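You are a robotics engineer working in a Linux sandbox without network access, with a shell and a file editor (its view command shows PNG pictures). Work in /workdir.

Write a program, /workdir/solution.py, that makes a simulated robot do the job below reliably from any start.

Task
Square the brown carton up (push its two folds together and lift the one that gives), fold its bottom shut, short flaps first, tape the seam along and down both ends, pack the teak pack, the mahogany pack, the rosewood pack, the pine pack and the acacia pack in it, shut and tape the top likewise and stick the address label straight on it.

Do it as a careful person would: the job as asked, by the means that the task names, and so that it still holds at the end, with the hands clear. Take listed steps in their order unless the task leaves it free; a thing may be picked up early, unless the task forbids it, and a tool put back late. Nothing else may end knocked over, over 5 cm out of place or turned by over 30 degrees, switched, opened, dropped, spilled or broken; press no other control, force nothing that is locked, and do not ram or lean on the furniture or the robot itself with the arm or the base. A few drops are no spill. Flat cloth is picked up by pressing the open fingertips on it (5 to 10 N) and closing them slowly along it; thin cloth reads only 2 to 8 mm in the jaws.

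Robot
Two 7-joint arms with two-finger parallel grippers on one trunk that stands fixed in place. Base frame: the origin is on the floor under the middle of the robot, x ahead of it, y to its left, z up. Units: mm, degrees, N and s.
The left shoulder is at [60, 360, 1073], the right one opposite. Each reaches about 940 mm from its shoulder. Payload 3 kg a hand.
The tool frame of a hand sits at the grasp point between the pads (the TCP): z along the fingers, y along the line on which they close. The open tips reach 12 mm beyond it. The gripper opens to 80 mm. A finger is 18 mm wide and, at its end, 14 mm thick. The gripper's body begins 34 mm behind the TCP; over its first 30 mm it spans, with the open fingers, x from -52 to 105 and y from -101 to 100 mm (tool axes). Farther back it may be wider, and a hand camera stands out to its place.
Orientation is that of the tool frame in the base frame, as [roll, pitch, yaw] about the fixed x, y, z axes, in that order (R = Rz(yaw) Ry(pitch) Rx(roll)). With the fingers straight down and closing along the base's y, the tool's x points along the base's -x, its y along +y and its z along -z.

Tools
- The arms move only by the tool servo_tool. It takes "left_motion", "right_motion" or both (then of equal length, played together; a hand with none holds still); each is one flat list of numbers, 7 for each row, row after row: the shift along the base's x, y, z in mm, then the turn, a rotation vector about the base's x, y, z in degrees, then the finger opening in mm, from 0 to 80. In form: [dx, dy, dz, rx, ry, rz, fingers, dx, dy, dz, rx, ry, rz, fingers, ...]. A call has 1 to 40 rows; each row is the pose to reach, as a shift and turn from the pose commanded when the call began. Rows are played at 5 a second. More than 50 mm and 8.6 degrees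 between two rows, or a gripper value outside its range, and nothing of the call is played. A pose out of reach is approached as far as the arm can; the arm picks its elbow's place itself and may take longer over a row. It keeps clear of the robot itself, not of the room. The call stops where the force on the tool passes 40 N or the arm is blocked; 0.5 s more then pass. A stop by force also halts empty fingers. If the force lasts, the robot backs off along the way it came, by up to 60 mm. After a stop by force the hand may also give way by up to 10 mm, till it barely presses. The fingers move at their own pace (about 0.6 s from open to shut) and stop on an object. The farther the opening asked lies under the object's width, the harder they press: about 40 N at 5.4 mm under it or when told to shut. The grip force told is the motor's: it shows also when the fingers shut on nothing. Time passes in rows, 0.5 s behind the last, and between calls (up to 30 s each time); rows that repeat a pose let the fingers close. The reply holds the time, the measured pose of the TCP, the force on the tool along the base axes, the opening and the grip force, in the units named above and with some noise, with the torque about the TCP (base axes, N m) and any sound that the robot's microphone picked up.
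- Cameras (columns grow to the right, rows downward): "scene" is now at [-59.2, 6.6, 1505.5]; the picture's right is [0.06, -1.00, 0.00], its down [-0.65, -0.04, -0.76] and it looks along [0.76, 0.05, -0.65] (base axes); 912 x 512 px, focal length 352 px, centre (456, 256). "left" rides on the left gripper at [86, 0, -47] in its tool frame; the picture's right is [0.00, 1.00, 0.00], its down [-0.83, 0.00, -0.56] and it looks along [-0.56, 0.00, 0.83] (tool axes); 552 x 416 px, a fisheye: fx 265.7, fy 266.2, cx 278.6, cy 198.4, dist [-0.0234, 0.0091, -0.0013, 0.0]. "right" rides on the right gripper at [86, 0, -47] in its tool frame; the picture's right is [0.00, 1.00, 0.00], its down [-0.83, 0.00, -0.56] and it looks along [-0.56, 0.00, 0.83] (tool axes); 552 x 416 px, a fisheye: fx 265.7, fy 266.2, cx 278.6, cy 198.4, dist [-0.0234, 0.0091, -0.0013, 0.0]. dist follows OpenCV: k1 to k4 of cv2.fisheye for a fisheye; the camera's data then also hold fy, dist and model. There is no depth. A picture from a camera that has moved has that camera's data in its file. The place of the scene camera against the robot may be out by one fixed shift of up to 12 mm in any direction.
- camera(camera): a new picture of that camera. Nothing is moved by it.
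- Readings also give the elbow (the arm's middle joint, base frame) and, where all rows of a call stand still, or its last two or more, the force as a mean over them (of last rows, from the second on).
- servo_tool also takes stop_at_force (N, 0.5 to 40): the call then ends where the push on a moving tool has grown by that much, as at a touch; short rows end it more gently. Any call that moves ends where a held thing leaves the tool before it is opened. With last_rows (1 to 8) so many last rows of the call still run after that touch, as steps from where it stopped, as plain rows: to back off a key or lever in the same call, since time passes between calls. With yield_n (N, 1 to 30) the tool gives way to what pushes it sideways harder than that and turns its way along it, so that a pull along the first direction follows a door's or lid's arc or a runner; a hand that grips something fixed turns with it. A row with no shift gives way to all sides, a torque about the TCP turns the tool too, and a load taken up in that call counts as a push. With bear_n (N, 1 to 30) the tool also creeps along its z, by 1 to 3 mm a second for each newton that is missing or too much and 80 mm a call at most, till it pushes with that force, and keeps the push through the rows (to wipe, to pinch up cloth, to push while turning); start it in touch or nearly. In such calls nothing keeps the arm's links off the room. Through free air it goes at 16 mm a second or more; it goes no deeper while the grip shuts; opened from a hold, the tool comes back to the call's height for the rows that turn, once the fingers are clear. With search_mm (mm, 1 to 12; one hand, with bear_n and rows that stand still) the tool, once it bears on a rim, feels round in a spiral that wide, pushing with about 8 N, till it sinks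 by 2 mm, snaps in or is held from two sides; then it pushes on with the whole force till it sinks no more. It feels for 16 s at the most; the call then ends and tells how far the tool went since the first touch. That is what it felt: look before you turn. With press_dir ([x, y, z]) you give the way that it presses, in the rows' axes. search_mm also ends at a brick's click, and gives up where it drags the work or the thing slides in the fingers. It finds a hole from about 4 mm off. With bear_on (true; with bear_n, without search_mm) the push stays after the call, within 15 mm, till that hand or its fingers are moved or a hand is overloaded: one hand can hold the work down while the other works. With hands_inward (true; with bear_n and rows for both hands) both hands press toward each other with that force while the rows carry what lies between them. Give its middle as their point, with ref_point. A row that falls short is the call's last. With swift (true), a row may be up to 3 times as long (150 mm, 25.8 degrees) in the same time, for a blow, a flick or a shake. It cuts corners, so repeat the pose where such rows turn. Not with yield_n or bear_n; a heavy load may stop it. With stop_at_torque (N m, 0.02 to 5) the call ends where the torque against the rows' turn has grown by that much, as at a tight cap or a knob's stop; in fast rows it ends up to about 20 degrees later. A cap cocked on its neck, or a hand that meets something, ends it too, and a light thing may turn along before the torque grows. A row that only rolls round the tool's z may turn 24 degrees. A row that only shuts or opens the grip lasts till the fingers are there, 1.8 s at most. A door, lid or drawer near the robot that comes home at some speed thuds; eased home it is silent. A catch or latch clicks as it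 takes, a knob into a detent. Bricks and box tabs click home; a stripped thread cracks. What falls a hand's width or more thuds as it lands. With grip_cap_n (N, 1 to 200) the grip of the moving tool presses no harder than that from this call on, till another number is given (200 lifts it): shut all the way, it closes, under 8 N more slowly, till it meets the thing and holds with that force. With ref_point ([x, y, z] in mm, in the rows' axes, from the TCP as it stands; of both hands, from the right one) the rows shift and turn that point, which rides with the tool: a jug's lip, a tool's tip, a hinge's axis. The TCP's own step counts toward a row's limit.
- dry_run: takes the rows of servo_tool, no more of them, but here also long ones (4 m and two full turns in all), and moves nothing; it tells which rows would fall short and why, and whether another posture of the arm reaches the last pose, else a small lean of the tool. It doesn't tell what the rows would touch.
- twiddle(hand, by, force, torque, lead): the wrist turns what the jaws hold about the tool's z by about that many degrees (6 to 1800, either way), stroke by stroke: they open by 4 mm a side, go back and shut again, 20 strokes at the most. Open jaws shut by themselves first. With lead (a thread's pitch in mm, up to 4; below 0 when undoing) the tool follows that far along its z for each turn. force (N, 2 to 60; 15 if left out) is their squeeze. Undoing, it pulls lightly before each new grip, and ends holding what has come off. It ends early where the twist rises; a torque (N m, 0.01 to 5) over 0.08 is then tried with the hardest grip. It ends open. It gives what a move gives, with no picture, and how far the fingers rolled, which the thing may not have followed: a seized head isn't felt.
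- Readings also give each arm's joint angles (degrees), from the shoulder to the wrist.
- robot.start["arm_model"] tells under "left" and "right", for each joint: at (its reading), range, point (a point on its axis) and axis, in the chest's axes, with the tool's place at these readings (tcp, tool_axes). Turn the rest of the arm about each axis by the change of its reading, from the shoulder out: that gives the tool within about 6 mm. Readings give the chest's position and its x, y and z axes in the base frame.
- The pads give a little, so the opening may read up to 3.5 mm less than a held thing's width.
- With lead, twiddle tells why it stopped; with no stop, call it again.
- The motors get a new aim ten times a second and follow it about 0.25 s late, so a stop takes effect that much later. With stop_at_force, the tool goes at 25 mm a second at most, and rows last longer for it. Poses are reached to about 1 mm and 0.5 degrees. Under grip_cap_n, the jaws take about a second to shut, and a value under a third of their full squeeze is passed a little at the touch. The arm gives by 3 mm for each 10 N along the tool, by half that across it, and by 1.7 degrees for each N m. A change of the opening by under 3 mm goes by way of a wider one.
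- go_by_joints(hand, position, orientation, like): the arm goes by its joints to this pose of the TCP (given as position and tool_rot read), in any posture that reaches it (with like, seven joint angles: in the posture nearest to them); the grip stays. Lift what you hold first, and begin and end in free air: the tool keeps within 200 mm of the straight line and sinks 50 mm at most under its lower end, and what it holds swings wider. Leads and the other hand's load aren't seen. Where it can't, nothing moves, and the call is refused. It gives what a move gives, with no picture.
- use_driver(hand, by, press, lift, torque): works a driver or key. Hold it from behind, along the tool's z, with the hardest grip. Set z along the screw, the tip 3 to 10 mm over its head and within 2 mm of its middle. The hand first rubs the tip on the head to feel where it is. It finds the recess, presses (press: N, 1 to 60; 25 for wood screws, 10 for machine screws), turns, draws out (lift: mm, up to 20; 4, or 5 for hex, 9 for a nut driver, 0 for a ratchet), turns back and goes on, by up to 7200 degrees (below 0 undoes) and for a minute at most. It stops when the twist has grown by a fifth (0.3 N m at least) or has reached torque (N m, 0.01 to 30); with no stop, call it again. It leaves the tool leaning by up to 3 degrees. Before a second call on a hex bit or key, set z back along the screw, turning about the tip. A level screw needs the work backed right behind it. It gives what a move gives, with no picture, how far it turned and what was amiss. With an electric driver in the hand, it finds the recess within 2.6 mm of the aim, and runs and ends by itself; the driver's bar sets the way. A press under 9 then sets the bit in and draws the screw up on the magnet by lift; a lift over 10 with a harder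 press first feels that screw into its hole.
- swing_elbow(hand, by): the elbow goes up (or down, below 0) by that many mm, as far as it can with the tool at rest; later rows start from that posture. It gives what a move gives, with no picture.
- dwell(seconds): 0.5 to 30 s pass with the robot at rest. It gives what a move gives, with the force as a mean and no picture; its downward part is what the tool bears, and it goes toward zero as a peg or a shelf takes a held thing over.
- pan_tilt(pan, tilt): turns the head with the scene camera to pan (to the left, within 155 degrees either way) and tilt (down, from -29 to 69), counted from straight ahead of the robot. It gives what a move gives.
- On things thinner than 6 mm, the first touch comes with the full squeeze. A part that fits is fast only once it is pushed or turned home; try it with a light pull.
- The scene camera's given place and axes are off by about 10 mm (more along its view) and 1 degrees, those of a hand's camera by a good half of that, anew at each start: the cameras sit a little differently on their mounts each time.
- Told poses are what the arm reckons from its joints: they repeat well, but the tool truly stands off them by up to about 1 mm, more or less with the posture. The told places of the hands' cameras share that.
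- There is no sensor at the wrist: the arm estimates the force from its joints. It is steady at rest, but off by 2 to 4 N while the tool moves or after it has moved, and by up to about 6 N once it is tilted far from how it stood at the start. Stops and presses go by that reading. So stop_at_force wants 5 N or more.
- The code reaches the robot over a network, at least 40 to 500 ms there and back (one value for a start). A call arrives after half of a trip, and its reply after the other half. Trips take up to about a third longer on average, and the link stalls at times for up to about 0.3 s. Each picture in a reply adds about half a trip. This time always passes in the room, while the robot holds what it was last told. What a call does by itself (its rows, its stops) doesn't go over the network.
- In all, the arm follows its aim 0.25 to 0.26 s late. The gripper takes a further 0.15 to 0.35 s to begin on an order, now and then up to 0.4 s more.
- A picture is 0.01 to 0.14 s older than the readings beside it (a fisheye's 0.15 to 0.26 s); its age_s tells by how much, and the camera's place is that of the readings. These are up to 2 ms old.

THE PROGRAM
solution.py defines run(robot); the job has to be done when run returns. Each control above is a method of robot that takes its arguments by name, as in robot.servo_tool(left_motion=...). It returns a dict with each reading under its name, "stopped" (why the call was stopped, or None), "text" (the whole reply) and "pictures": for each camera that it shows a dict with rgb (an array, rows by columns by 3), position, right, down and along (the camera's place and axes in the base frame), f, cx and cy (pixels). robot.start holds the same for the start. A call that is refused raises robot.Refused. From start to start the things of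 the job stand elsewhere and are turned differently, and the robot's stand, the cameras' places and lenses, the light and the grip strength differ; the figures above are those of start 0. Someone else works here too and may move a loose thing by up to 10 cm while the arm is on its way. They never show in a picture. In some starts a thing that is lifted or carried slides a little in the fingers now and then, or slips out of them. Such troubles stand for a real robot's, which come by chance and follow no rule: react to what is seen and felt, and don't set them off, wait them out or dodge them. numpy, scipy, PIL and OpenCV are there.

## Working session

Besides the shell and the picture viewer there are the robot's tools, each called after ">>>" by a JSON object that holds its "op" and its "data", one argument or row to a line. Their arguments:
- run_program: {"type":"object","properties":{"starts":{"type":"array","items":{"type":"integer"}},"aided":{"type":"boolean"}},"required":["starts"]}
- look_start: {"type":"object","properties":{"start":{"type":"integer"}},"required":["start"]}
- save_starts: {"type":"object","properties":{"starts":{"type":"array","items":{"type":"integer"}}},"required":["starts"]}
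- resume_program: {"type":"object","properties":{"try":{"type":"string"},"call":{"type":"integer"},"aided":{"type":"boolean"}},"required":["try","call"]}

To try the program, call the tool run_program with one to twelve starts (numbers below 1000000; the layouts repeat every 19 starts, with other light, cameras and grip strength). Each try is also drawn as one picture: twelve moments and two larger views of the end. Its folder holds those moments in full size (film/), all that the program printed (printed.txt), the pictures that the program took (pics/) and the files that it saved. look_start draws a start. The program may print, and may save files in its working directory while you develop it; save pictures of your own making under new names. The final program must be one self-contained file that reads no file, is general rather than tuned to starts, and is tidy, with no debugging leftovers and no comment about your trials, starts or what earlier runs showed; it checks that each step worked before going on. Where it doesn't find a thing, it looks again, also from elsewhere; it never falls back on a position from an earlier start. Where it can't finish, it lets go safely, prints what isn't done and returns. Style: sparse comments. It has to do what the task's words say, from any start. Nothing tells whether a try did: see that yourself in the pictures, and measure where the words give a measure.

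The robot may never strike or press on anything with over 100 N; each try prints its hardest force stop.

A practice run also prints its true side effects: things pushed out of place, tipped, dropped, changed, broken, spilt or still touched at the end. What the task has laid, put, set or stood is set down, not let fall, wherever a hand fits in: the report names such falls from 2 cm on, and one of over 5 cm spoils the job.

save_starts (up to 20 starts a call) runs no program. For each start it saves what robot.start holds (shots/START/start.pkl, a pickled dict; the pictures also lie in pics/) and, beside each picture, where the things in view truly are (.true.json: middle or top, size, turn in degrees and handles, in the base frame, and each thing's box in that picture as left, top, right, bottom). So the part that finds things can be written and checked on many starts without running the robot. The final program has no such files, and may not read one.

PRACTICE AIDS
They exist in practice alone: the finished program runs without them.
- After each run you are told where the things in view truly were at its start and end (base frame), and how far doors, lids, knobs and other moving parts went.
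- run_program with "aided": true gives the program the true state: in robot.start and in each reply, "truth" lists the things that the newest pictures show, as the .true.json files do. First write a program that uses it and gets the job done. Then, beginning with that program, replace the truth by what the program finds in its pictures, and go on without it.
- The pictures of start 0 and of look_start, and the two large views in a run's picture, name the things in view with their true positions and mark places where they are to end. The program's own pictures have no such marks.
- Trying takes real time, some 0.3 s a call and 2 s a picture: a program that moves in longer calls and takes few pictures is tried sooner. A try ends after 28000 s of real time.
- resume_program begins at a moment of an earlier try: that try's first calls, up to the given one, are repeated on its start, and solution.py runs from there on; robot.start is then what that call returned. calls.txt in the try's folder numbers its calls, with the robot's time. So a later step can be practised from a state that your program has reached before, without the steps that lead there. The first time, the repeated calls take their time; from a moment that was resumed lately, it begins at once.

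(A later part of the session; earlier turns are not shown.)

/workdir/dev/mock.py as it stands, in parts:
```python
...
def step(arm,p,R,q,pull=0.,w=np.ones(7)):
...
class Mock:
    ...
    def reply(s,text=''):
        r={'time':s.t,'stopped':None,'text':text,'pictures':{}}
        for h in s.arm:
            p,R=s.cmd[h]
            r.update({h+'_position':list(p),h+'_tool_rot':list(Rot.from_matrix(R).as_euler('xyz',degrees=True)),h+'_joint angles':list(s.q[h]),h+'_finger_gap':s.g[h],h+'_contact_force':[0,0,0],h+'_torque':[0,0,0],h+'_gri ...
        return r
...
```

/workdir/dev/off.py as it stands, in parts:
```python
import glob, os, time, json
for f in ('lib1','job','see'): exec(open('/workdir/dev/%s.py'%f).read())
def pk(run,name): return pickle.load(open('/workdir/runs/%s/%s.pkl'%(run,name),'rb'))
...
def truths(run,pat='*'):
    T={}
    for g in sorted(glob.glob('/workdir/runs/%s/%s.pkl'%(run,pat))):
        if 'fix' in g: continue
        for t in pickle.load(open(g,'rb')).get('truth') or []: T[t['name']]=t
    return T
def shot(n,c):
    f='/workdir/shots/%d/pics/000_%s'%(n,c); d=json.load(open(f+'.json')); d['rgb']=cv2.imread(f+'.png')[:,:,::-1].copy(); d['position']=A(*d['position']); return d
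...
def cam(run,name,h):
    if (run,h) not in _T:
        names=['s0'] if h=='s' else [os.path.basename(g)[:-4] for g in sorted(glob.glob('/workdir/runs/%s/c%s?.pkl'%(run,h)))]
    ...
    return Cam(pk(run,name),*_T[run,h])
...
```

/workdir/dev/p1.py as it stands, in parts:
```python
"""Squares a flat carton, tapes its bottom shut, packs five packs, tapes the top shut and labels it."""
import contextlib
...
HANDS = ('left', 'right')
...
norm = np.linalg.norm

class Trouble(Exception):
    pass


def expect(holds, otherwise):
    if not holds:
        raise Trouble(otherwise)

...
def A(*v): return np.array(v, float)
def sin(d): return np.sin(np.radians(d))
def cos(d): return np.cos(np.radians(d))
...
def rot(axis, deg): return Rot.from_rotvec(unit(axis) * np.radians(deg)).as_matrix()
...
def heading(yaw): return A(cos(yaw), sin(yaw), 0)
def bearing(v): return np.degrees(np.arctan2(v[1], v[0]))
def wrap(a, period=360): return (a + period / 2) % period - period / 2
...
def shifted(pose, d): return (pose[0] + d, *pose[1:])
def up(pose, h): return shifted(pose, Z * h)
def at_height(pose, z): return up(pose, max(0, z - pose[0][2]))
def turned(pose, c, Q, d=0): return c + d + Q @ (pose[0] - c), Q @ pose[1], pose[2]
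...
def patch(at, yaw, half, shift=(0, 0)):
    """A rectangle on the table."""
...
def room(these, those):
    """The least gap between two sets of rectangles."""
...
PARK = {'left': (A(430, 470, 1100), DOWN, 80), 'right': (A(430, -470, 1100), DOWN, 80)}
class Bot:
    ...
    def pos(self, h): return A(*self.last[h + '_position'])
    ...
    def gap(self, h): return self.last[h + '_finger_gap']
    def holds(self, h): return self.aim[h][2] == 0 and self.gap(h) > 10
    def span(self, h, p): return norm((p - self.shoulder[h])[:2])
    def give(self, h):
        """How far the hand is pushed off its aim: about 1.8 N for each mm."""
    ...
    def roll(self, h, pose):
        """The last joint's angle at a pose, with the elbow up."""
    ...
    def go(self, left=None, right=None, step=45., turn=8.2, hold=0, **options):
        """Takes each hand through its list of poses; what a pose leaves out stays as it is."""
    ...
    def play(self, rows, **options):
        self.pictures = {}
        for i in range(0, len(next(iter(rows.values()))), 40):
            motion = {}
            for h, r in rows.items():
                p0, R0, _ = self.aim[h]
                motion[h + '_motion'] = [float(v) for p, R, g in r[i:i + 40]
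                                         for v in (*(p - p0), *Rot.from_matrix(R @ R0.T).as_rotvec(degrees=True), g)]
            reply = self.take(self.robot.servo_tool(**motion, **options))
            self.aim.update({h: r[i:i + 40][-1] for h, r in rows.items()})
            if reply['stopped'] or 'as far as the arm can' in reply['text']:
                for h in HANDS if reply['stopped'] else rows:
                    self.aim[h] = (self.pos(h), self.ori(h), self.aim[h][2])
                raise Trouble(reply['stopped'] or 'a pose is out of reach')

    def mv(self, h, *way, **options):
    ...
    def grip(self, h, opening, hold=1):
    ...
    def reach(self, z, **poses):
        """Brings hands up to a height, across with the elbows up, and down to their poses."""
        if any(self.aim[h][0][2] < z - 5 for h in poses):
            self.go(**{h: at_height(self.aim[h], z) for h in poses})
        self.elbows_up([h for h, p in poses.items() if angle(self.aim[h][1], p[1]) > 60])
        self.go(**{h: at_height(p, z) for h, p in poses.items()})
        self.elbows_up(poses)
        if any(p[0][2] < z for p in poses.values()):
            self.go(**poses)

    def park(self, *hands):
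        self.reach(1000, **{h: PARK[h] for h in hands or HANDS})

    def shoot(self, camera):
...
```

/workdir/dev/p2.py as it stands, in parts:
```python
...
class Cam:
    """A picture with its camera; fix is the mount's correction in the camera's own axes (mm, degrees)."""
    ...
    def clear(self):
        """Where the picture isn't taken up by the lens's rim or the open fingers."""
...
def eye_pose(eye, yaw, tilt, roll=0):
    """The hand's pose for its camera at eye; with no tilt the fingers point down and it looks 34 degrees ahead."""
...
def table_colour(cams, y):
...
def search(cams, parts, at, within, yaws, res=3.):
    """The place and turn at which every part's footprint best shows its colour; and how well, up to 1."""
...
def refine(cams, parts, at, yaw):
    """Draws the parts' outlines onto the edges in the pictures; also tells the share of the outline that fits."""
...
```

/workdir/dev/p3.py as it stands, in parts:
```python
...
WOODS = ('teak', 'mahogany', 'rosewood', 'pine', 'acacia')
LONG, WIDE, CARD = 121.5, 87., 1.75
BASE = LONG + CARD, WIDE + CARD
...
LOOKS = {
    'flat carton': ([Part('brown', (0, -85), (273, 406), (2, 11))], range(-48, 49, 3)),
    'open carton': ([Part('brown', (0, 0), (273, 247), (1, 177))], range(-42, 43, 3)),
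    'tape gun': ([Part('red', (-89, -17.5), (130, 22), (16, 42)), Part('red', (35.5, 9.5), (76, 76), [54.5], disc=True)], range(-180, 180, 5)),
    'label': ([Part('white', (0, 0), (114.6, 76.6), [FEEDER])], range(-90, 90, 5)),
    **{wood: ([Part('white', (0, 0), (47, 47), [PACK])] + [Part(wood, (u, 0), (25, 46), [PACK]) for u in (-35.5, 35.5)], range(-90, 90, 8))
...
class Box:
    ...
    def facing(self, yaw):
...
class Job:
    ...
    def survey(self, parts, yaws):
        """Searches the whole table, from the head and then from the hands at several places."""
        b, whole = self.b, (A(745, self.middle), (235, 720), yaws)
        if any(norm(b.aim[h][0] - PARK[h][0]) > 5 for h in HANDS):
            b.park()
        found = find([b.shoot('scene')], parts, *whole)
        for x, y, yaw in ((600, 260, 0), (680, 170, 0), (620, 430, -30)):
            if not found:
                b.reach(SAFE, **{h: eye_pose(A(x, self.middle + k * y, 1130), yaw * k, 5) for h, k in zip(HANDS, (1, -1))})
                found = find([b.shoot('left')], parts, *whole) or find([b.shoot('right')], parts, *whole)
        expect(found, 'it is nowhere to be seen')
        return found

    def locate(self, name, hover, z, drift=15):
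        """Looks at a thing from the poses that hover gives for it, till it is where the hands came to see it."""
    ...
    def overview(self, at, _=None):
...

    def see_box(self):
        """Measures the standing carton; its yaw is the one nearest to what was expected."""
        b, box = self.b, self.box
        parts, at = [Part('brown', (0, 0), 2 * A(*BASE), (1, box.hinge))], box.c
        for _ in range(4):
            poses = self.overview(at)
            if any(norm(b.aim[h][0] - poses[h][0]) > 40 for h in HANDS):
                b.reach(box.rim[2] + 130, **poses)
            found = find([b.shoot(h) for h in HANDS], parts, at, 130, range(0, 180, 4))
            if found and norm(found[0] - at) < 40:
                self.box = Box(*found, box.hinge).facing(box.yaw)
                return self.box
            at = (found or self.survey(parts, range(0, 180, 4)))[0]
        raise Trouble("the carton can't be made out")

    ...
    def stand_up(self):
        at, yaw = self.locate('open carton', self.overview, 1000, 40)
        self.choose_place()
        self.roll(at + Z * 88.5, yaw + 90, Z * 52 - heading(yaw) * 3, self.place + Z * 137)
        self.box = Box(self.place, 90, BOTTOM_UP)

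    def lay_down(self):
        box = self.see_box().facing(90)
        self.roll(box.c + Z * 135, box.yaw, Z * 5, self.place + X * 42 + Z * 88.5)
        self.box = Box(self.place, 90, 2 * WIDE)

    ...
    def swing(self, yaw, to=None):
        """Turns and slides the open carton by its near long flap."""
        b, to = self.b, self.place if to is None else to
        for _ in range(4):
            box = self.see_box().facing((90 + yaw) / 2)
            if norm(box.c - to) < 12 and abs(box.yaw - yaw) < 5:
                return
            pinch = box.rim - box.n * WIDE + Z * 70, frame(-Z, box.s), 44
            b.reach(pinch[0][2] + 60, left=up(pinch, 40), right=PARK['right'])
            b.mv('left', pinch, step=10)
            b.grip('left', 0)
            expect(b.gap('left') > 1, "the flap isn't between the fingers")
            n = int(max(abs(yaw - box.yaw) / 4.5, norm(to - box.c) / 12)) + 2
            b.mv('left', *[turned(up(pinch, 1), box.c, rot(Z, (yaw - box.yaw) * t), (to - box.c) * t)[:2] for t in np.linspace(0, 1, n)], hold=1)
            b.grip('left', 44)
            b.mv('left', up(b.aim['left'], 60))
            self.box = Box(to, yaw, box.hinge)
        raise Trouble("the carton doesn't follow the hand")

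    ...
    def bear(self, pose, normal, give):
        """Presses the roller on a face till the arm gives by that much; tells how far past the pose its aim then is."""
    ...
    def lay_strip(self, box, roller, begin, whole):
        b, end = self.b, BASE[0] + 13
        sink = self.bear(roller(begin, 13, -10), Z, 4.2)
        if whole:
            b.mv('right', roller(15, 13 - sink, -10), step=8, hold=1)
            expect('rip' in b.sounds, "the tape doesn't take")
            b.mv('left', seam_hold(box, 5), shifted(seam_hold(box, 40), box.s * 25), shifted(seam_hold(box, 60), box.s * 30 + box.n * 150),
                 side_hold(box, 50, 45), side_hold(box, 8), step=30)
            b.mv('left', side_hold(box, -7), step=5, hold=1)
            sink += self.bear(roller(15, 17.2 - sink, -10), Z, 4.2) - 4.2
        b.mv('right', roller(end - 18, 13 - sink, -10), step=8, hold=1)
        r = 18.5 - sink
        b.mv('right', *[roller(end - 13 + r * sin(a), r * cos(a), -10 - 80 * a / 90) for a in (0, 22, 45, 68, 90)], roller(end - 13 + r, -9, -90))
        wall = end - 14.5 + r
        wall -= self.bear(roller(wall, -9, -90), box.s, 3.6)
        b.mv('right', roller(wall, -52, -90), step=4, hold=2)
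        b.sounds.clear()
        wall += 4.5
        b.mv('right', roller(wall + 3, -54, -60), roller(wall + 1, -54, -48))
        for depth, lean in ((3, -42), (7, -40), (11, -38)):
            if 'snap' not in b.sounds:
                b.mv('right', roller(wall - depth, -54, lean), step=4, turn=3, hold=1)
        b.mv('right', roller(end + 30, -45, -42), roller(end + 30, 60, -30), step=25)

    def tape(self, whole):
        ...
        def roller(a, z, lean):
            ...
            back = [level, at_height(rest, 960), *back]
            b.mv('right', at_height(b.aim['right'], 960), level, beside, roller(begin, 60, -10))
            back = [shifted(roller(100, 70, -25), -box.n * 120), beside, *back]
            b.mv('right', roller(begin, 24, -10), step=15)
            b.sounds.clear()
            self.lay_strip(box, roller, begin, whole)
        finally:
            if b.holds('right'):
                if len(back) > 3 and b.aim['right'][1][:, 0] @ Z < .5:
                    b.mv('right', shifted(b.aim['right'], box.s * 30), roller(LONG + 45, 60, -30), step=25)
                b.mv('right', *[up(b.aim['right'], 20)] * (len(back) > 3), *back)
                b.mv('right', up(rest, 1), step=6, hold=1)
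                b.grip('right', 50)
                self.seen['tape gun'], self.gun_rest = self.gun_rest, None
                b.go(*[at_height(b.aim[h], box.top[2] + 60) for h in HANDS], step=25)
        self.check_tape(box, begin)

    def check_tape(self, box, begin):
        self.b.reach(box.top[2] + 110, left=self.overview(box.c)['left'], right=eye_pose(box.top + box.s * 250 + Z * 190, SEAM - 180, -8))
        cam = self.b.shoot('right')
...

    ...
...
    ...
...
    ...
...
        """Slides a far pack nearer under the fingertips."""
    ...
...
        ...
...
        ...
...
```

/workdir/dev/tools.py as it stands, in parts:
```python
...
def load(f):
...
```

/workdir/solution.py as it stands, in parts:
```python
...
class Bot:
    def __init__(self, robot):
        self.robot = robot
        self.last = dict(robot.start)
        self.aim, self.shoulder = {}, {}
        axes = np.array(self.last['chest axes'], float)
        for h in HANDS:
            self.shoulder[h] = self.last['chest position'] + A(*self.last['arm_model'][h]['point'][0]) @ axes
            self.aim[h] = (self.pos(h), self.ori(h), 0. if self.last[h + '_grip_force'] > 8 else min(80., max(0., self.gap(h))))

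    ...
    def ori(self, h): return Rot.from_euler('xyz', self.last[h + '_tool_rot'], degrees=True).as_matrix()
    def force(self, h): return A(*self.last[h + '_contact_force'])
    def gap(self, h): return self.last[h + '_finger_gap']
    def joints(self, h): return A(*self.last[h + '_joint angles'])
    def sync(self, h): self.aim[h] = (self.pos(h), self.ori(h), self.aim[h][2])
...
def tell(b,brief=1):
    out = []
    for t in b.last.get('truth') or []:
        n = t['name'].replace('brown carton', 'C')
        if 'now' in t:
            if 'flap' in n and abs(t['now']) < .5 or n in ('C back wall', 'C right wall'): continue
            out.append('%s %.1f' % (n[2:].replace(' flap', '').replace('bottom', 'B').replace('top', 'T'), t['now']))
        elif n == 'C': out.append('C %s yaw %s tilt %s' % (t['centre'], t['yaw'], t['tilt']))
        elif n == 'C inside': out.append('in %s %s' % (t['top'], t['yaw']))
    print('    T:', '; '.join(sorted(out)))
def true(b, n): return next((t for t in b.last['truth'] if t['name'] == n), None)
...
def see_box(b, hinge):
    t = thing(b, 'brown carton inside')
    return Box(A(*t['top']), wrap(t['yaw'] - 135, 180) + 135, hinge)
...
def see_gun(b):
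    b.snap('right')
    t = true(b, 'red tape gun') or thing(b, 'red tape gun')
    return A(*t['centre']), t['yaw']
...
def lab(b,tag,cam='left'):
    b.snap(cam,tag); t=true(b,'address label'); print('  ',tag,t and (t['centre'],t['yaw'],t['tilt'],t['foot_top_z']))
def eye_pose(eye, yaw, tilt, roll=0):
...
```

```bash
        for line in (plane(box.top, box.n, box.s, (-55, -11, 11, 55), np.arange(begin + 25, LONG - 5, 3)),
                     plane(box.top + box.s * BASE[0], box.n, -Z, (-55, -11, 11, 55), np.arange(10, 40, 2))):
            yellow = cam.at(cam.tint[2], line)
            expect(np.mean(yellow[:, 1:3].min(1) - yellow[:, ::3].mean(1) > .12) > .85, "the tape doesn't cover the seam and the end")

    def tidy(self):
        if norm(self.gun_slid) > 15:
            self.slide_gun(*self.see_gun(), -self.gun_slid)
            self.gun_slid = np.zeros(3)
        self.b.park()

    # Packing

    def pack_grip(self, h, at, yaw):
        return min(((at + Z * 25, frame(-Z, heading(yaw + k)), 66) for k in (0, 180)), key=lambda p: abs(self.b.roll(h, p) + 20))

    def pack_room(self, h, at, yaw):
        """What the hand and wrist cover, up to the flaps' height, as they take a pack."""
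        return [patch(at, bearing(self.pack_grip(h, at, yaw)[1][:, 0]), half, (shift, 0)) for half, shift in (((32, 102), 0), ((80, 40), 27))] + \
               [patch(at, bearing(at - self.b.shoulder[h]), (100, 58), (-45, 0))]

    def box_place(self, keep_free, others, h=None):
        """The nearest place to slide the carton to that leaves these patches free and, for a hand, is in its reach."""
        box = self.box.facing(90)
        for c in [box.c] + sorted((A(x, y, TABLE) for x in (645, 675) for y in range(-160, 321, 20)), key=lambda c: norm(c - box.c)):
            moved = c is not box.c
            base = [patch(c, 90, BASE)] if moved else box.base
            if (not h or self.b.span(h, c + X * 30) < NEAR - 10 * moved) and room(base, keep_free) > 6 + 10 * moved:
                if not moved or room([patch(p, 90, BASE) for p in np.linspace(c, box.c, 6, endpoint=False)], others) > 10:
                    return c

    def plan_pack(self, wood):
        """Which hand takes the pack, whereto it is drawn first if it is too far, and where the carton has to stand for that."""
        at, yaw = self.seen[wood]
        others, plans = self.others(wood), []
        for h in HANDS:
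            S, far = self.b.shoulder[h] * FLAT + Z * TABLE, self.b.span(h, at)
            if far < NEAR + 8:
                c = self.box_place(self.pack_room(h, at, yaw), self.others(), h)
                plans += [] if c is None else [(norm(c - self.box.c) + far / 10, h, None, c)]
            elif far < 900:
                for turn in range(-10, 11, 2):
                    to = S + heading(bearing(at - S) + turn) * (NEAR - 12)
                    free = room([patch(p, yaw, (48, 23)) for p in np.linspace(to, at, 6, endpoint=False)], others)
                    arm = [patch(p, bearing(at - S), (60 + 2 * (far - NEAR) / 1.5, 102), (-2 * (far - NEAR) / 1.5, 0)) for p in (at, to)]
                    c = self.box_place(arm, self.others())
                    then = self.box_place(self.pack_room(h, to, yaw), others, h)
                    if free > 0 and c is not None and then is not None:
                        plans.append((300 + 3 * norm(to - at) + 20 * max(0, 20 - free) + norm(c - self.box.c) + norm(then - c), h, to, c))
        expect(plans, f'the {wood} pack is out of reach')
        return min(plans, key=lambda p: p[0])[1:]

    def draw_in(self, h, at, to):
        """Slides a far pack nearer under the fingertips."""
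        b, out = self.b, unit((at - self.b.shoulder[h]) * FLAT)
        tilt = lerp(b.span(h, at), [790, 830, 860, 885], [8, 18, 30, 42])
        R = frame(-Z * cos(tilt) + out * sin(tilt), out)

        def tip(p, z): return p + Z * (PACK + z) - R @ A(-9, 0, 12), R, 6

        b.reach(985, **{h: tip(at - out * 90, 200)})
        b.mv(h, tip(at - out * 60, 80), tip(at - out * 15, 25), step=25)
        b.mv(h, tip(at, 6), tip(at, -4), step=4, hold=1)
        b.mv(h, tip(to, -4), step=10, hold=1)
        b.mv(h, tip(to, 10), tip(to - out * 20, 200), step=25)

    def pack(self, wood):
        b = self.b
        self.see_box()
        for _ in range(8):
            h, to, c = self.plan_pack(wood)

            def afar(at, _):
                out = bearing(at - b.shoulder[h])
                return {h: eye_pose(at - heading(out) * max(110, b.span(h, at) - 660) + Z * 310, out, 0)}

            at, yaw = self.seen[wood]
            if norm(c - self.box.c):
                self.swing(90, c)
            elif norm(self.locate(wood, afar, 985)[0] - at) > 8:
                continue
            elif to is not None:
                self.draw_in(h, self.seen[wood][0], to)
                self.seen[wood] = to, yaw
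                self.locate(wood, afar, 985)
            elif self.grasp(h, wood):
                return self.stow(h, wood)
        raise Trouble(f"the {wood} pack doesn't come within reach")

    def grasp(self, h, wood):
        b, (parts, yaws), (at, yaw) = self.b, LOOKS[wood], self.seen[wood]
        b.reach(975, **{h: up(self.pack_grip(h, at, yaw), 100)})
        found = find([b.shoot(h)], parts, at, 130, yaws)
        self.seen[wood] = found or self.seen[wood]
        if not found or norm(found[0] - at) > 12 or abs(wrap(found[1] - yaw, 180)) > 10:
            return False
        pose = self.pack_grip(h, *found)
        b.mv(h, up(pose, 30))
        b.mv(h, pose, hold=1, stop_at_force=15)
        b.grip(h, 0, hold=3)
        expect(41 < b.gap(h) < 50, f"the {wood} pack isn't between the fingers")
        b.mv(h, up(pose, 50)[:2], step=12)
        return True

    def stow(self, h, wood):
        """The first two packs go to the carton's ends, the others on a stack between them: that leaves the short flaps room to bend."""
        b, box, slot = self.b, self.box.facing(90), WOODS.index(wood)
        inward = box.s * (-1 if h == 'left' else 1)
        pick = self.pack_grip(h, *self.seen[wood])[:2]

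        def inside(a, z, opening=None, off=26.5, lean=0):
            return box.c + box.n * off + inward * a + Z * z, frame(-Z + inward * sin(lerp(a, [17, 26], [0, 8])) - box.n * sin(lean), -box.n), opening

        try:
            b.reach(975, **{h: inside(0, 215, off=12, lean=6)})
            b.mv(h, inside(0, 146, off=12, lean=6), inside(0, 146, off=33, lean=6), inside(0, 118, off=31, lean=3), step=5, stop_at_force=12)
        except Trouble:
            if b.holds(h):
                b.reach(975, **{h: up(pick, 30)})
                b.mv(h, pick, step=8, hold=1)
                b.grip(h, 66)
            raise
        del self.seen[wood]
        a = 0 if slot > 1 else 26 if (slot == 0) == (h == 'left') else -21
        low = max(34, FLOOR + 25 + PACK * (slot - 2))
        with contextlib.suppress(Trouble):
            b.mv(h, inside(0, max(70, low + 12)), inside(a, low + 12), step=12, hold=1)
            b.mv(h, inside(a, low), step=4, hold=1)
        b.grip(h, 58)
        if a:
            back, on = (-19, 17) if a > 0 else (26, -19)
            with contextlib.suppress(Trouble):
                b.mv(h, inside(a, 55), inside(back, 55, 0), step=20, hold=2)
                b.mv(h, inside(back, 34), inside(on, 34), step=8)
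                b.mv(h, *[inside(on, 34, opening) for opening in (20, 40, 60, 72, 80)], hold=2)
            b.mv(h, inside(0, 36, 60))
        b.mv(h, inside(0, 235), step=30)

    # Labelling

    def label(self):
        """Pinches the label's free end, lets it hang, sets its other end on a long flap and lays it down from there."""
        b, box = self.b, self.see_box().facing(SEAM)

        def fingers(at, yaw):
            """Skewed so that they don't line up with the forearm."""
            off = yaw - bearing(at - b.shoulder['right'])
            side = 1 if off > 4 else -1
            return side, max(0, .8 * (32 - side * off))

        def pinch(at, yaw, back, z, opening=0, pitch=38):
            return label_grip(at + Z * (FEEDER + z) - heading(yaw) * (41 + back), heading(yaw), pitch, *fingers(at, yaw), opening)

        found = self.locate('label', lambda *p: {'right': pinch(*p, 20, 130, 80, 80)}, 950)
        side, skew = fingers(*found)
        b.mv('right', pinch(*found, 40, 60, 36), pinch(*found, 35, 1, 36), step=25)
        b.mv('right', pinch(*found, 0, 1, 36), step=8, hold=1)
        b.mv('right', pinch(*found, 0, 8, 16), pinch(*found, -2, 14), hold=3)
        b.mv('right', *[pinch(*found, back, z) for back, z in ((3, 22), (10, 45), (20, 110))], step=6)
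        b.mv('right', pinch(*found, 20, 200, 0, 75))
        u, middle = box.s * side, box.top - box.n * 43

        def lay(t, z=0, opening=0, ahead=0):
            crease = middle + u * (57 - 76 * cos(t) + ahead) + Z * (76 * sin(t) + z)
            return label_grip(crease - u * 27 * cos(85) + Z * 27 * sin(85), u, 85, side, skew, opening)

        def rub(a, w, z=-3):
            return label_grip(middle + u * a + box.n * w + Z * z, u, 90, side, 0)

        b.reach(1010, right=lay(85, 25))
        b.mv('right', *[lay(t, -2) for t in (85, 78, 70, 62, 54, 46, 38, 30, 22, 14, 7, 0)], step=5, hold=1)
        b.mv('right', *[lay(0, 0, opening, 9) for opening in (20, 20, 50, 50, 80, 80)], lay(0, 35, 80, 9), step=10)
        b.mv('right', rub(20, 0, 50), rub(20, 0, 8), hold=1)
        b.mv('right', rub(20, 0), rub(-42, 0), rub(-42, 24), rub(42, 24), rub(42, -24), rub(-42, -24), rub(-42, -24, 20), step=7)
        b.reach(box.top[2] + 60, right=eye_pose(middle + box.s * 90 + Z * 200, SEAM - 180, 0))
        stuck = find([b.shoot('right')], [Part('white', (0, 0), (114.6, 76.6), [box.top[2] + 1 - TABLE])], middle, 60, range(-90, 90, 3))
        expect(stuck and abs(wrap(stuck[1] - box.yaw, 180)) < 8, "the label isn't straight on the carton")


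def run(robot):
    job = Job(robot)
    steps = job.steps()
    for k, (_, step, *arguments) in enumerate(steps):
        why = job.attempt(step, *arguments)
        if why:
            print(f'Stopped: {why}. Not done:', '; '.join(name for name, *_ in steps[k:]))
            return
    print('The carton is packed, taped and labelled.')
EOF
cat p1.py p2.py p3.py > /tmp/full.py; python3 -m py_compile /tmp/full.py; wc /tmp/full.py
```

```text
 1130  7670 55148 /tmp/full.py
```

```bash
cd /workdir/dev; cat > ed.py <<'EOF'
def sub(f,*pairs):
    s=open('/workdir/dev/'+f).read()
    for a,b in zip(pairs[::2],pairs[1::2]):
        assert s.count(a)==1,(s.count(a),a)
        s=s.replace(a,b)
    open('/workdir/dev/'+f,'w').write(s)
EOF
python3 - <<'EOF'
from ed import sub
sub('p1.py','''class Trouble(Exception):
    pass
''','''class Trouble(Exception):
    pass


class OutOfReach(Trouble):
    pass
''',
"raise Trouble(reply['stopped'] or 'a pose is out of reach')","raise Trouble(reply['stopped']) if reply['stopped'] else OutOfReach('a pose is out of reach')",
'''            self.go(**{h: at_height(self.aim[h], z) for h in poses})
''','''            with contextlib.suppress(OutOfReach):
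                self.go(**{h: at_height(self.aim[h], z) for h in poses})
''',
'''        self.reach(1000, **{h: PARK[h] for h in hands or HANDS})
''','''        poses = {h: PARK[h] for h in hands or HANDS if norm(self.aim[h][0] - PARK[h][0]) > 5}
        if poses:
            self.reach(1030, **poses)
''')
sub('p3.py',
'''        if any(norm(b.aim[h][0] - PARK[h][0]) > 5 for h in HANDS):
            b.park()
''','''        b.park()
''',
"def see_box(self):","def see_box(self, half=BASE):","2 * A(*BASE), (1, box.hinge)","2 * A(*half), (1, box.hinge)",
"Z * 52 - heading(yaw) * 3, self","Z * 52, self",
'''        box = self.see_box().facing(90)
        self.roll(box.c + box.n * 42''','''        box = self.see_box((BASE[0], 94.5)).facing(90)
        self.roll(box.c + box.n * 42''',
"norm(box.c - to) < 12","norm(box.c - to) < 8",
'''        b.mv('right', *[roller(end - 13 + r * sin(a), r * cos(a), -10 - 80 * a / 90) for a in (0, 22, 45, 68, 90)], roller(end - 13 + r, -9, -90))
        wall = end - 14.5 + r
        wall -= self.bear(roller(wall, -9, -90), box.s, 3.6)
        b.mv('right', roller(wall, -52, -90), step=4, hold=2)
        b.sounds.clear()
        wall += 4.5
        b.mv('right', roller(wall + 3, -54, -60), roller(wall + 1, -54, -48))
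        for depth, lean in ((3, -42), (7, -40), (11, -38)):
            if 'snap' not in b.sounds:
                b.mv('right', roller(wall - depth, -54, lean), step=4, turn=3, hold=1)
        b.mv('right', roller(end + 30, -45, -42), roller(end + 30, 60, -30), step=25)
''','''        try:
            b.mv('right', *[roller(BASE[0] + r * sin(a), r * cos(a), -10 - 80 * a / 90) for a in (0, 22, 45, 68, 90)], roller(BASE[0] + r, -9, -90))
            wall = BASE[0] + r - 1.5
            wall -= self.bear(roller(wall, -9, -90), box.s, 3.6)
            b.mv('right', roller(wall, -52, -90), step=4, hold=2)
            b.sounds.clear()
            b.mv('right', roller(wall + 9, -54, -75), roller(wall + 8, -54, -60), roller(wall + 5, -54, -48))
            for a, lean in ((1.5, -42), (-2.5, -40), (-6.5, -38)):
                if 'snap' not in b.sounds:
                    b.mv('right', roller(wall + a, -54, lean), step=4, turn=3, hold=1)
        finally:
            if b.holds('right'):
                b.mv('right', shifted(b.aim['right'], box.s * 36), roller(end + 30, 60, -30), step=25)
''',
'''                if len(back) > 3 and b.aim['right'][1][:, 0] @ Z < .5:
                    b.mv('right', shifted(b.aim['right'], box.s * 30), roller(LONG + 45, 60, -30), step=25)
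                b.mv('right', *[up(b.aim['right'], 20)] * (len(back) > 3), *back)
''','''                b.mv('right', up(b.aim['right'], 15), *back)
''',
"left=self.overview(box.c)['left'], right=eye_pose","left=PARK['left'], right=eye_pose",
'''        b = self.b
        self.see_box()
        for _ in range(8):
            h, to, c = self.plan_pack(wood)

            def afar(at, _):
                out = bearing(at - b.shoulder[h])
                return {h: eye_pose(at - heading(out) * max(110, b.span(h, at) - 660) + Z * 310, out, 0)}

            at, yaw = self.seen[wood]
            if norm(c - self.box.c):
                self.swing(90, c)
            elif norm(self.locate(wood, afar, 985)[0] - at) > 8:
                continue
            elif to is not None:
                self.draw_in(h, self.seen[wood][0], to)
                self.seen[wood] = to, yaw
                self.locate(wood, afar, 985)
            elif self.grasp(h, wood):
                return self.stow(h, wood)
        raise''','''        b = self.b

        def afar(at, _):
            out = bearing(at - b.shoulder[h])
            return {h: eye_pose(at - heading(out) * max(110, b.span(h, at) - 660) + Z * 310, out, 0)}

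        self.see_box()
        for _ in range(10):
            if wood not in self.seen:
                return
            (at, yaw), (h, to, c) = self.seen[wood], self.plan_pack(wood)
            if norm(c - self.box.c):
                self.swing(90, c)
                continue
            b.park(*set(HANDS) - {h})
            if norm(self.locate(wood, afar, 985)[0] - at) > 8:
                continue
            if to is None:
                self.move_pack(h, wood)
            else:
                self.draw_in(h, self.seen[wood][0], to)
                self.seen[wood] = to, yaw
                self.locate(wood, afar, 985)
        raise''',
'''    def grasp(self, h, wood):
        b, (parts, yaws), (at, yaw) = self.b, LOOKS[wood], self.seen[wood]
        b.reach(975, **{h: up(self.pack_grip(h, at, yaw), 100)})
        found = find([b.shoot(h)], parts, at, 130, yaws)
        self.seen[wood] = found or self.seen[wood]
        if not found or norm(found[0] - at) > 12 or abs(wrap(found[1] - yaw, 180)) > 10:
            return False
        pose = self.pack_grip(h, *found)
        b.mv(h, up(pose, 30))
        b.mv(h, pose, hold=1, stop_at_force=15)
        b.grip(h, 0, hold=3)
        expect(41 < b.gap(h) < 50, f"the {wood} pack isn't between the fingers")
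        b.mv(h, up(pose, 50)[:2], step=12)
        return True

    def stow(self, h, wood):
''','''    def move_pack(self, h, wood):
        b, (parts, yaws), (at, yaw) = self.b, LOOKS[wood], self.seen[wood]
        pick = self.pack_grip(h, at, yaw)
        b.reach(975, **{h: up(pick, 100)})
        found = find([b.shoot(h)], parts, at, 130, yaws)
        self.seen[wood] = found or self.seen[wood]
        if found and norm(found[0] - at) < 12 and abs(wrap(found[1] - yaw, 180)) < 10:
            pick = turned(pick, at, rot(Z, wrap(found[1] - yaw, 180)), found[0] - at)
            b.mv(h, up(pick, 30))
            b.mv(h, pick, hold=1, stop_at_force=15)
            b.grip(h, 0, hold=3)
            expect(41 < b.gap(h) < 50, f"the {wood} pack isn't between the fingers")
            b.mv(h, up(pick, 50)[:2], step=12)
            self.stow(h, wood, pick[:2])

    def stow(self, h, wood, pick):
''',
"        pick = self.pack_grip(h, *self.seen[wood])[:2]\n","",
'''                b.grip(h, 66)
            raise
''','''                b.grip(h, 66)
            elif room([patch(b.pos(h), 0, (1, 1))], box.base) < -30:
                del self.seen[wood]
            raise
''',
'''        found = self.locate('label', lambda *p: {'right': pinch(*p, 20, 130, 80, 80)}, 950)
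        side, skew = fingers(*found)
''','''        b.park('left')
        found = self.locate('label', lambda *p: {'right': pinch(*p, 20, 130, 80, 80)}, 950)
        side, skew = fingers(*found)
        b.reach(940, right=pinch(*found, 40, 130, 36, 75))
''')
EOF
cat > dbg.py <<'EOF'


# ---- dev only
import pickle, sys
np.set_printoptions(precision=1, suppress=True, linewidth=250)
_log = open('log.txt', 'w', buffering=1)
_S = {'n': 0, 'truth': {}, 'b': None}
def L(*a): print(*a, file=_log)
def _who():
    f, out = sys._getframe(2), []
    while f:
        if f.f_code.co_name in Job.__dict__ and f.f_code.co_name != 'attempt': out.append('%s:%d' % (f.f_code.co_name, f.f_lineno))
        f = f.f_back
    return '<'.join(out[:2])
def _tell(T):
    out = []
    for t in T:
        n = t['name'].replace('brown carton', 'C')
        if 'now' in t:
            if 'flap' in n and abs(t['now']) < .5 or n in ('C back wall', 'C right wall'): continue
            out.append('%s %.1f' % (n[2:].replace(' flap', '').replace('bottom', 'B').replace('top', 'T'), t['now']))
        elif n == 'C inside': out.append('in %s %s' % (t['top'], t['yaw']))
        elif 'pack' in n and t['foot_top_z'][0] > 741: out.append('%s %s %s %s' % (n[:2], t['centre'], t['yaw'], t['tilt']))
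    return '; '.join(sorted(out))
class _Spy:
    def __init__(s, r): s.r, s.start, s.Refused = r, r.start, r.Refused
    def __getattr__(s, k):
        def f(**a):
            _S['n'] += 1
            try: return getattr(s.r, k)(**a)
            except s.Refused as e:
                L('REFUSED', k, e); _S['n'] -= 1; raise
        return f
_play = Bot.play
def _p(b, rows, **o):
    try: _play(b, rows, **o)
    except Trouble as e:
        L('  !!', e, [l[:300] for l in b.last['text'].split('\n') if 'as far as' in l or 'stopped' in l]); raise
    finally:
        L('#%d t=%.0f %s' % (_S['n'], b.last['time'], _who()), *['| %s %s g%s F%s %.1f/%.0f q%s' % (h[0], b.pos(h).round(), b.give(h), A(*b.last[h + '_contact_force']).round(), b.gap(h), b.last[h + '_grip_force'], A(*b.last[h + '_joint angles']).astype(int)) for h in rows],
          *[l for l in b.last['text'].split('\n') if l.startswith('heard')])
Bot.play = _p
_shoot = Bot.shoot
def _s(b, c):
    new = c not in b.pictures; cam = _shoot(b, c); _S['b'] = b
    if new:
        T = b.last.get('truth') or []
        _S['truth'].update({t['name']: t for t in T})
        pickle.dump({**cam.pic, 'truth': T, 'fix': b.mount.get(c), 'table': b.table.get(c)}, open('%03d%s.pkl' % (_S['n'], c[0]), 'wb'))
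        L('  pic %03d%s' % (_S['n'], c[0]), _who(), _tell(T))
    return cam
Bot.shoot = _s
def _f(cams, parts, at, within, yaws):
    score, a, y = search(cams, parts, at, within, yaws)
    a2, y2, fit = refine(cams, parts, a, y)
    k = next((n for n, v in LOOKS.items() if v[0] is parts), 'box' if parts[0].colour == 'brown' else 'label')
    name, dy = {'flat carton': ('brown carton', 90), 'open carton': ('brown carton', 90), 'box': ('brown carton inside', 0), 'tape gun': ('red tape gun', 0), 'label': ('address label', 90)}.get(k, (k + ' pack', 0))
    t = _S['truth'].get(name)
    err = t and ('err', (a2 - A(*t.get('centre', t.get('top'))))[:2], '%.1f' % wrap(y2 - t['yaw'] - dy, 180))
    L('  find %s x%d score %.2f fit %.2f' % (k, len(cams), score, fit), a2[:2], '%.1f' % y2, *(err or ()))
    return _find(cams, parts, at, within, yaws)
_find, find = find, _f
_attempt = Job.attempt
def _a(j, step, *a):
    def wrapped(*a):
        L('STEP', step.__name__, a, 'call', _S['n'])
        pickle.dump({'job': {k: v if k != 'box' or v is None else (v.c, v.yaw, v.hinge) for k, v in j.__dict__.items() if k != 'b'}, 'mount': j.b.mount, 'table': j.b.table}, open('state%03d.pk' % _S['n'], 'wb'))
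        try: return step(*a)
        except Exception as e:
            L('TROUBLE', repr(e)); print('t=%.0f #%d %s: %s' % (j.b.last['time'], _S['n'], step.__name__, str(e)[:70])); raise
    return _attempt(j, wrapped, *a)
Job.attempt = _a
_run = run
def run(robot): _run(_Spy(robot))
EOF
cat > mk2.sh <<'EOF'
#!/bin/bash
cd /workdir/dev; cat p1.py p2.py p3.py "$@" > ../solution.py; python3 -m py_compile ../solution.py
EOF
chmod +x mk2.sh
sed -i "s/for f in ('lib1','job','see')/for f in ('p1','p2','p3')/; s/^import glob, os, time, json/import glob, os, time, json, pickle/" off.py; echo "np.set_printoptions(precision=1, suppress=True, linewidth=200)" >> off.py
python3 - <<'EOF'
exec(open('off.py').read())
out={}
for n in range(19):
    T={}
    for c in ('left','right','scene'):
        for t in json.load(open('/workdir/shots/%d/pics/000_%s.true.json'%(n,c)))['things']: T[t['name']]=t
    for r in glob.glob('/workdir/runs/057_*'):
        if int(r.split('start')[1])%19==n: T={**truths(os.path.basename(r)),**T}
    S=Cam(shot(n,'scene')); S.table=table_colour([S],0)
    d={}
    for k,name,dy in [('tape gun','red tape gun',0),('label','address label',90),('flat carton','brown carton',90)]+[(w,w+' pack',0) for w in WOODS]:
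        if name in T: d[k]=A(*T[name]['centre'][:2],740),wrap(T[name]['yaw']+dy,360 if 'gun' in k else 180)
    if 'flat carton' not in d:
        t=T['brown carton inside']; y=wrap(t['yaw']+90,180); d['flat carton']=A(*t['top'][:2],740)+heading(y)*44,y
    f={k:find([S],LOOKS[k][0],A(745,0),(235,720),LOOKS[k][1]) for k in LOOKS if k!='open carton'}
    off=np.median([f[k][0]-d[k][0] for k in d if f[k]],0)
    miss=[k for k in f if k not in d]
    for k in miss:
        if f[k]: d[k]=f[k][0]-off,f[k][1]
    out[n]=d
    print(n,miss,'LOST',[k for k in f if k not in d],'off',off[:2].round(),'G',*(d.get('tape gun',('?',))),'bad',[k for k in d if f[k] and norm(f[k][0]-off-d[k][0])>25])
pickle.dump(out,open('layouts.pkl','wb'))
EOF
```

```text
0 ['tape gun'] LOST ['tape gun'] off [ -8. -10.] G ? bad ['label']
1 [] LOST [] off [-25. -49.] G [ 811. -135.  740.] 2.0 bad []
2 ['tape gun'] LOST [] off [-2. -2.] G [ 746.6 -259.1  740. ] 3.446348824580423 bad []
3 ['tape gun'] LOST [] off [-26.  -8.] G [ 760.9 -259.9  740. ] 7.28196445687309 bad []
4 ['tape gun'] LOST ['tape gun'] off [  6. -17.] G ? bad []
5 ['tape gun'] LOST [] off [ 6. 17.] G [ 737.5 -302.7  740. ] 5.282229414717275 bad []
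6 [] LOST [] off [  0. -10.] G [ 744. -363.  740.] 5.0 bad ['pine']
7 [] LOST [] off [13.  7.] G [ 764. -197.  740.] -3.0 bad ['acacia']
8 ['tape gun'] LOST [] off [20. 12.] G [ 794.3 -266.2  740. ] -0.40292639039455935 bad []
9 [] LOST [] off [ 5. 25.] G [ 755. -256.  740.] -2.0 bad []
10 [] LOST [] off [-50.  12.] G [ 807. -302.  740.] 20.0 bad ['label', 'rosewood']
11 [] LOST [] off [2. 2.] G [ 749. -463.  740.] 2.0 bad ['pine']
12 ['tape gun'] LOST ['tape gun'] off [-12. -10.] G ? bad []
13 [] LOST [] off [17. 10.] G [ 744. -163.  740.] 5.0 bad ['pine']
14 ['tape gun'] LOST [] off [-7. -4.] G [ 774.5 -404.   740. ] 0.1599804891416658 bad ['pine']
15 [] LOST [] off [-21. -16.] G [ 863. -229.  740.] -2.0 bad []
16 [] LOST [] off [-30.  20.] G [ 746. -345.  740.] -10.0 bad ['mahogany']
17 [] LOST [] off [36. 13.] G [ 744. -363.  740.] 5.0 bad ['pine']
18 [] LOST [] off [ -6. -11.] G [ 800. -272.  740.] 5.0 bad []
```

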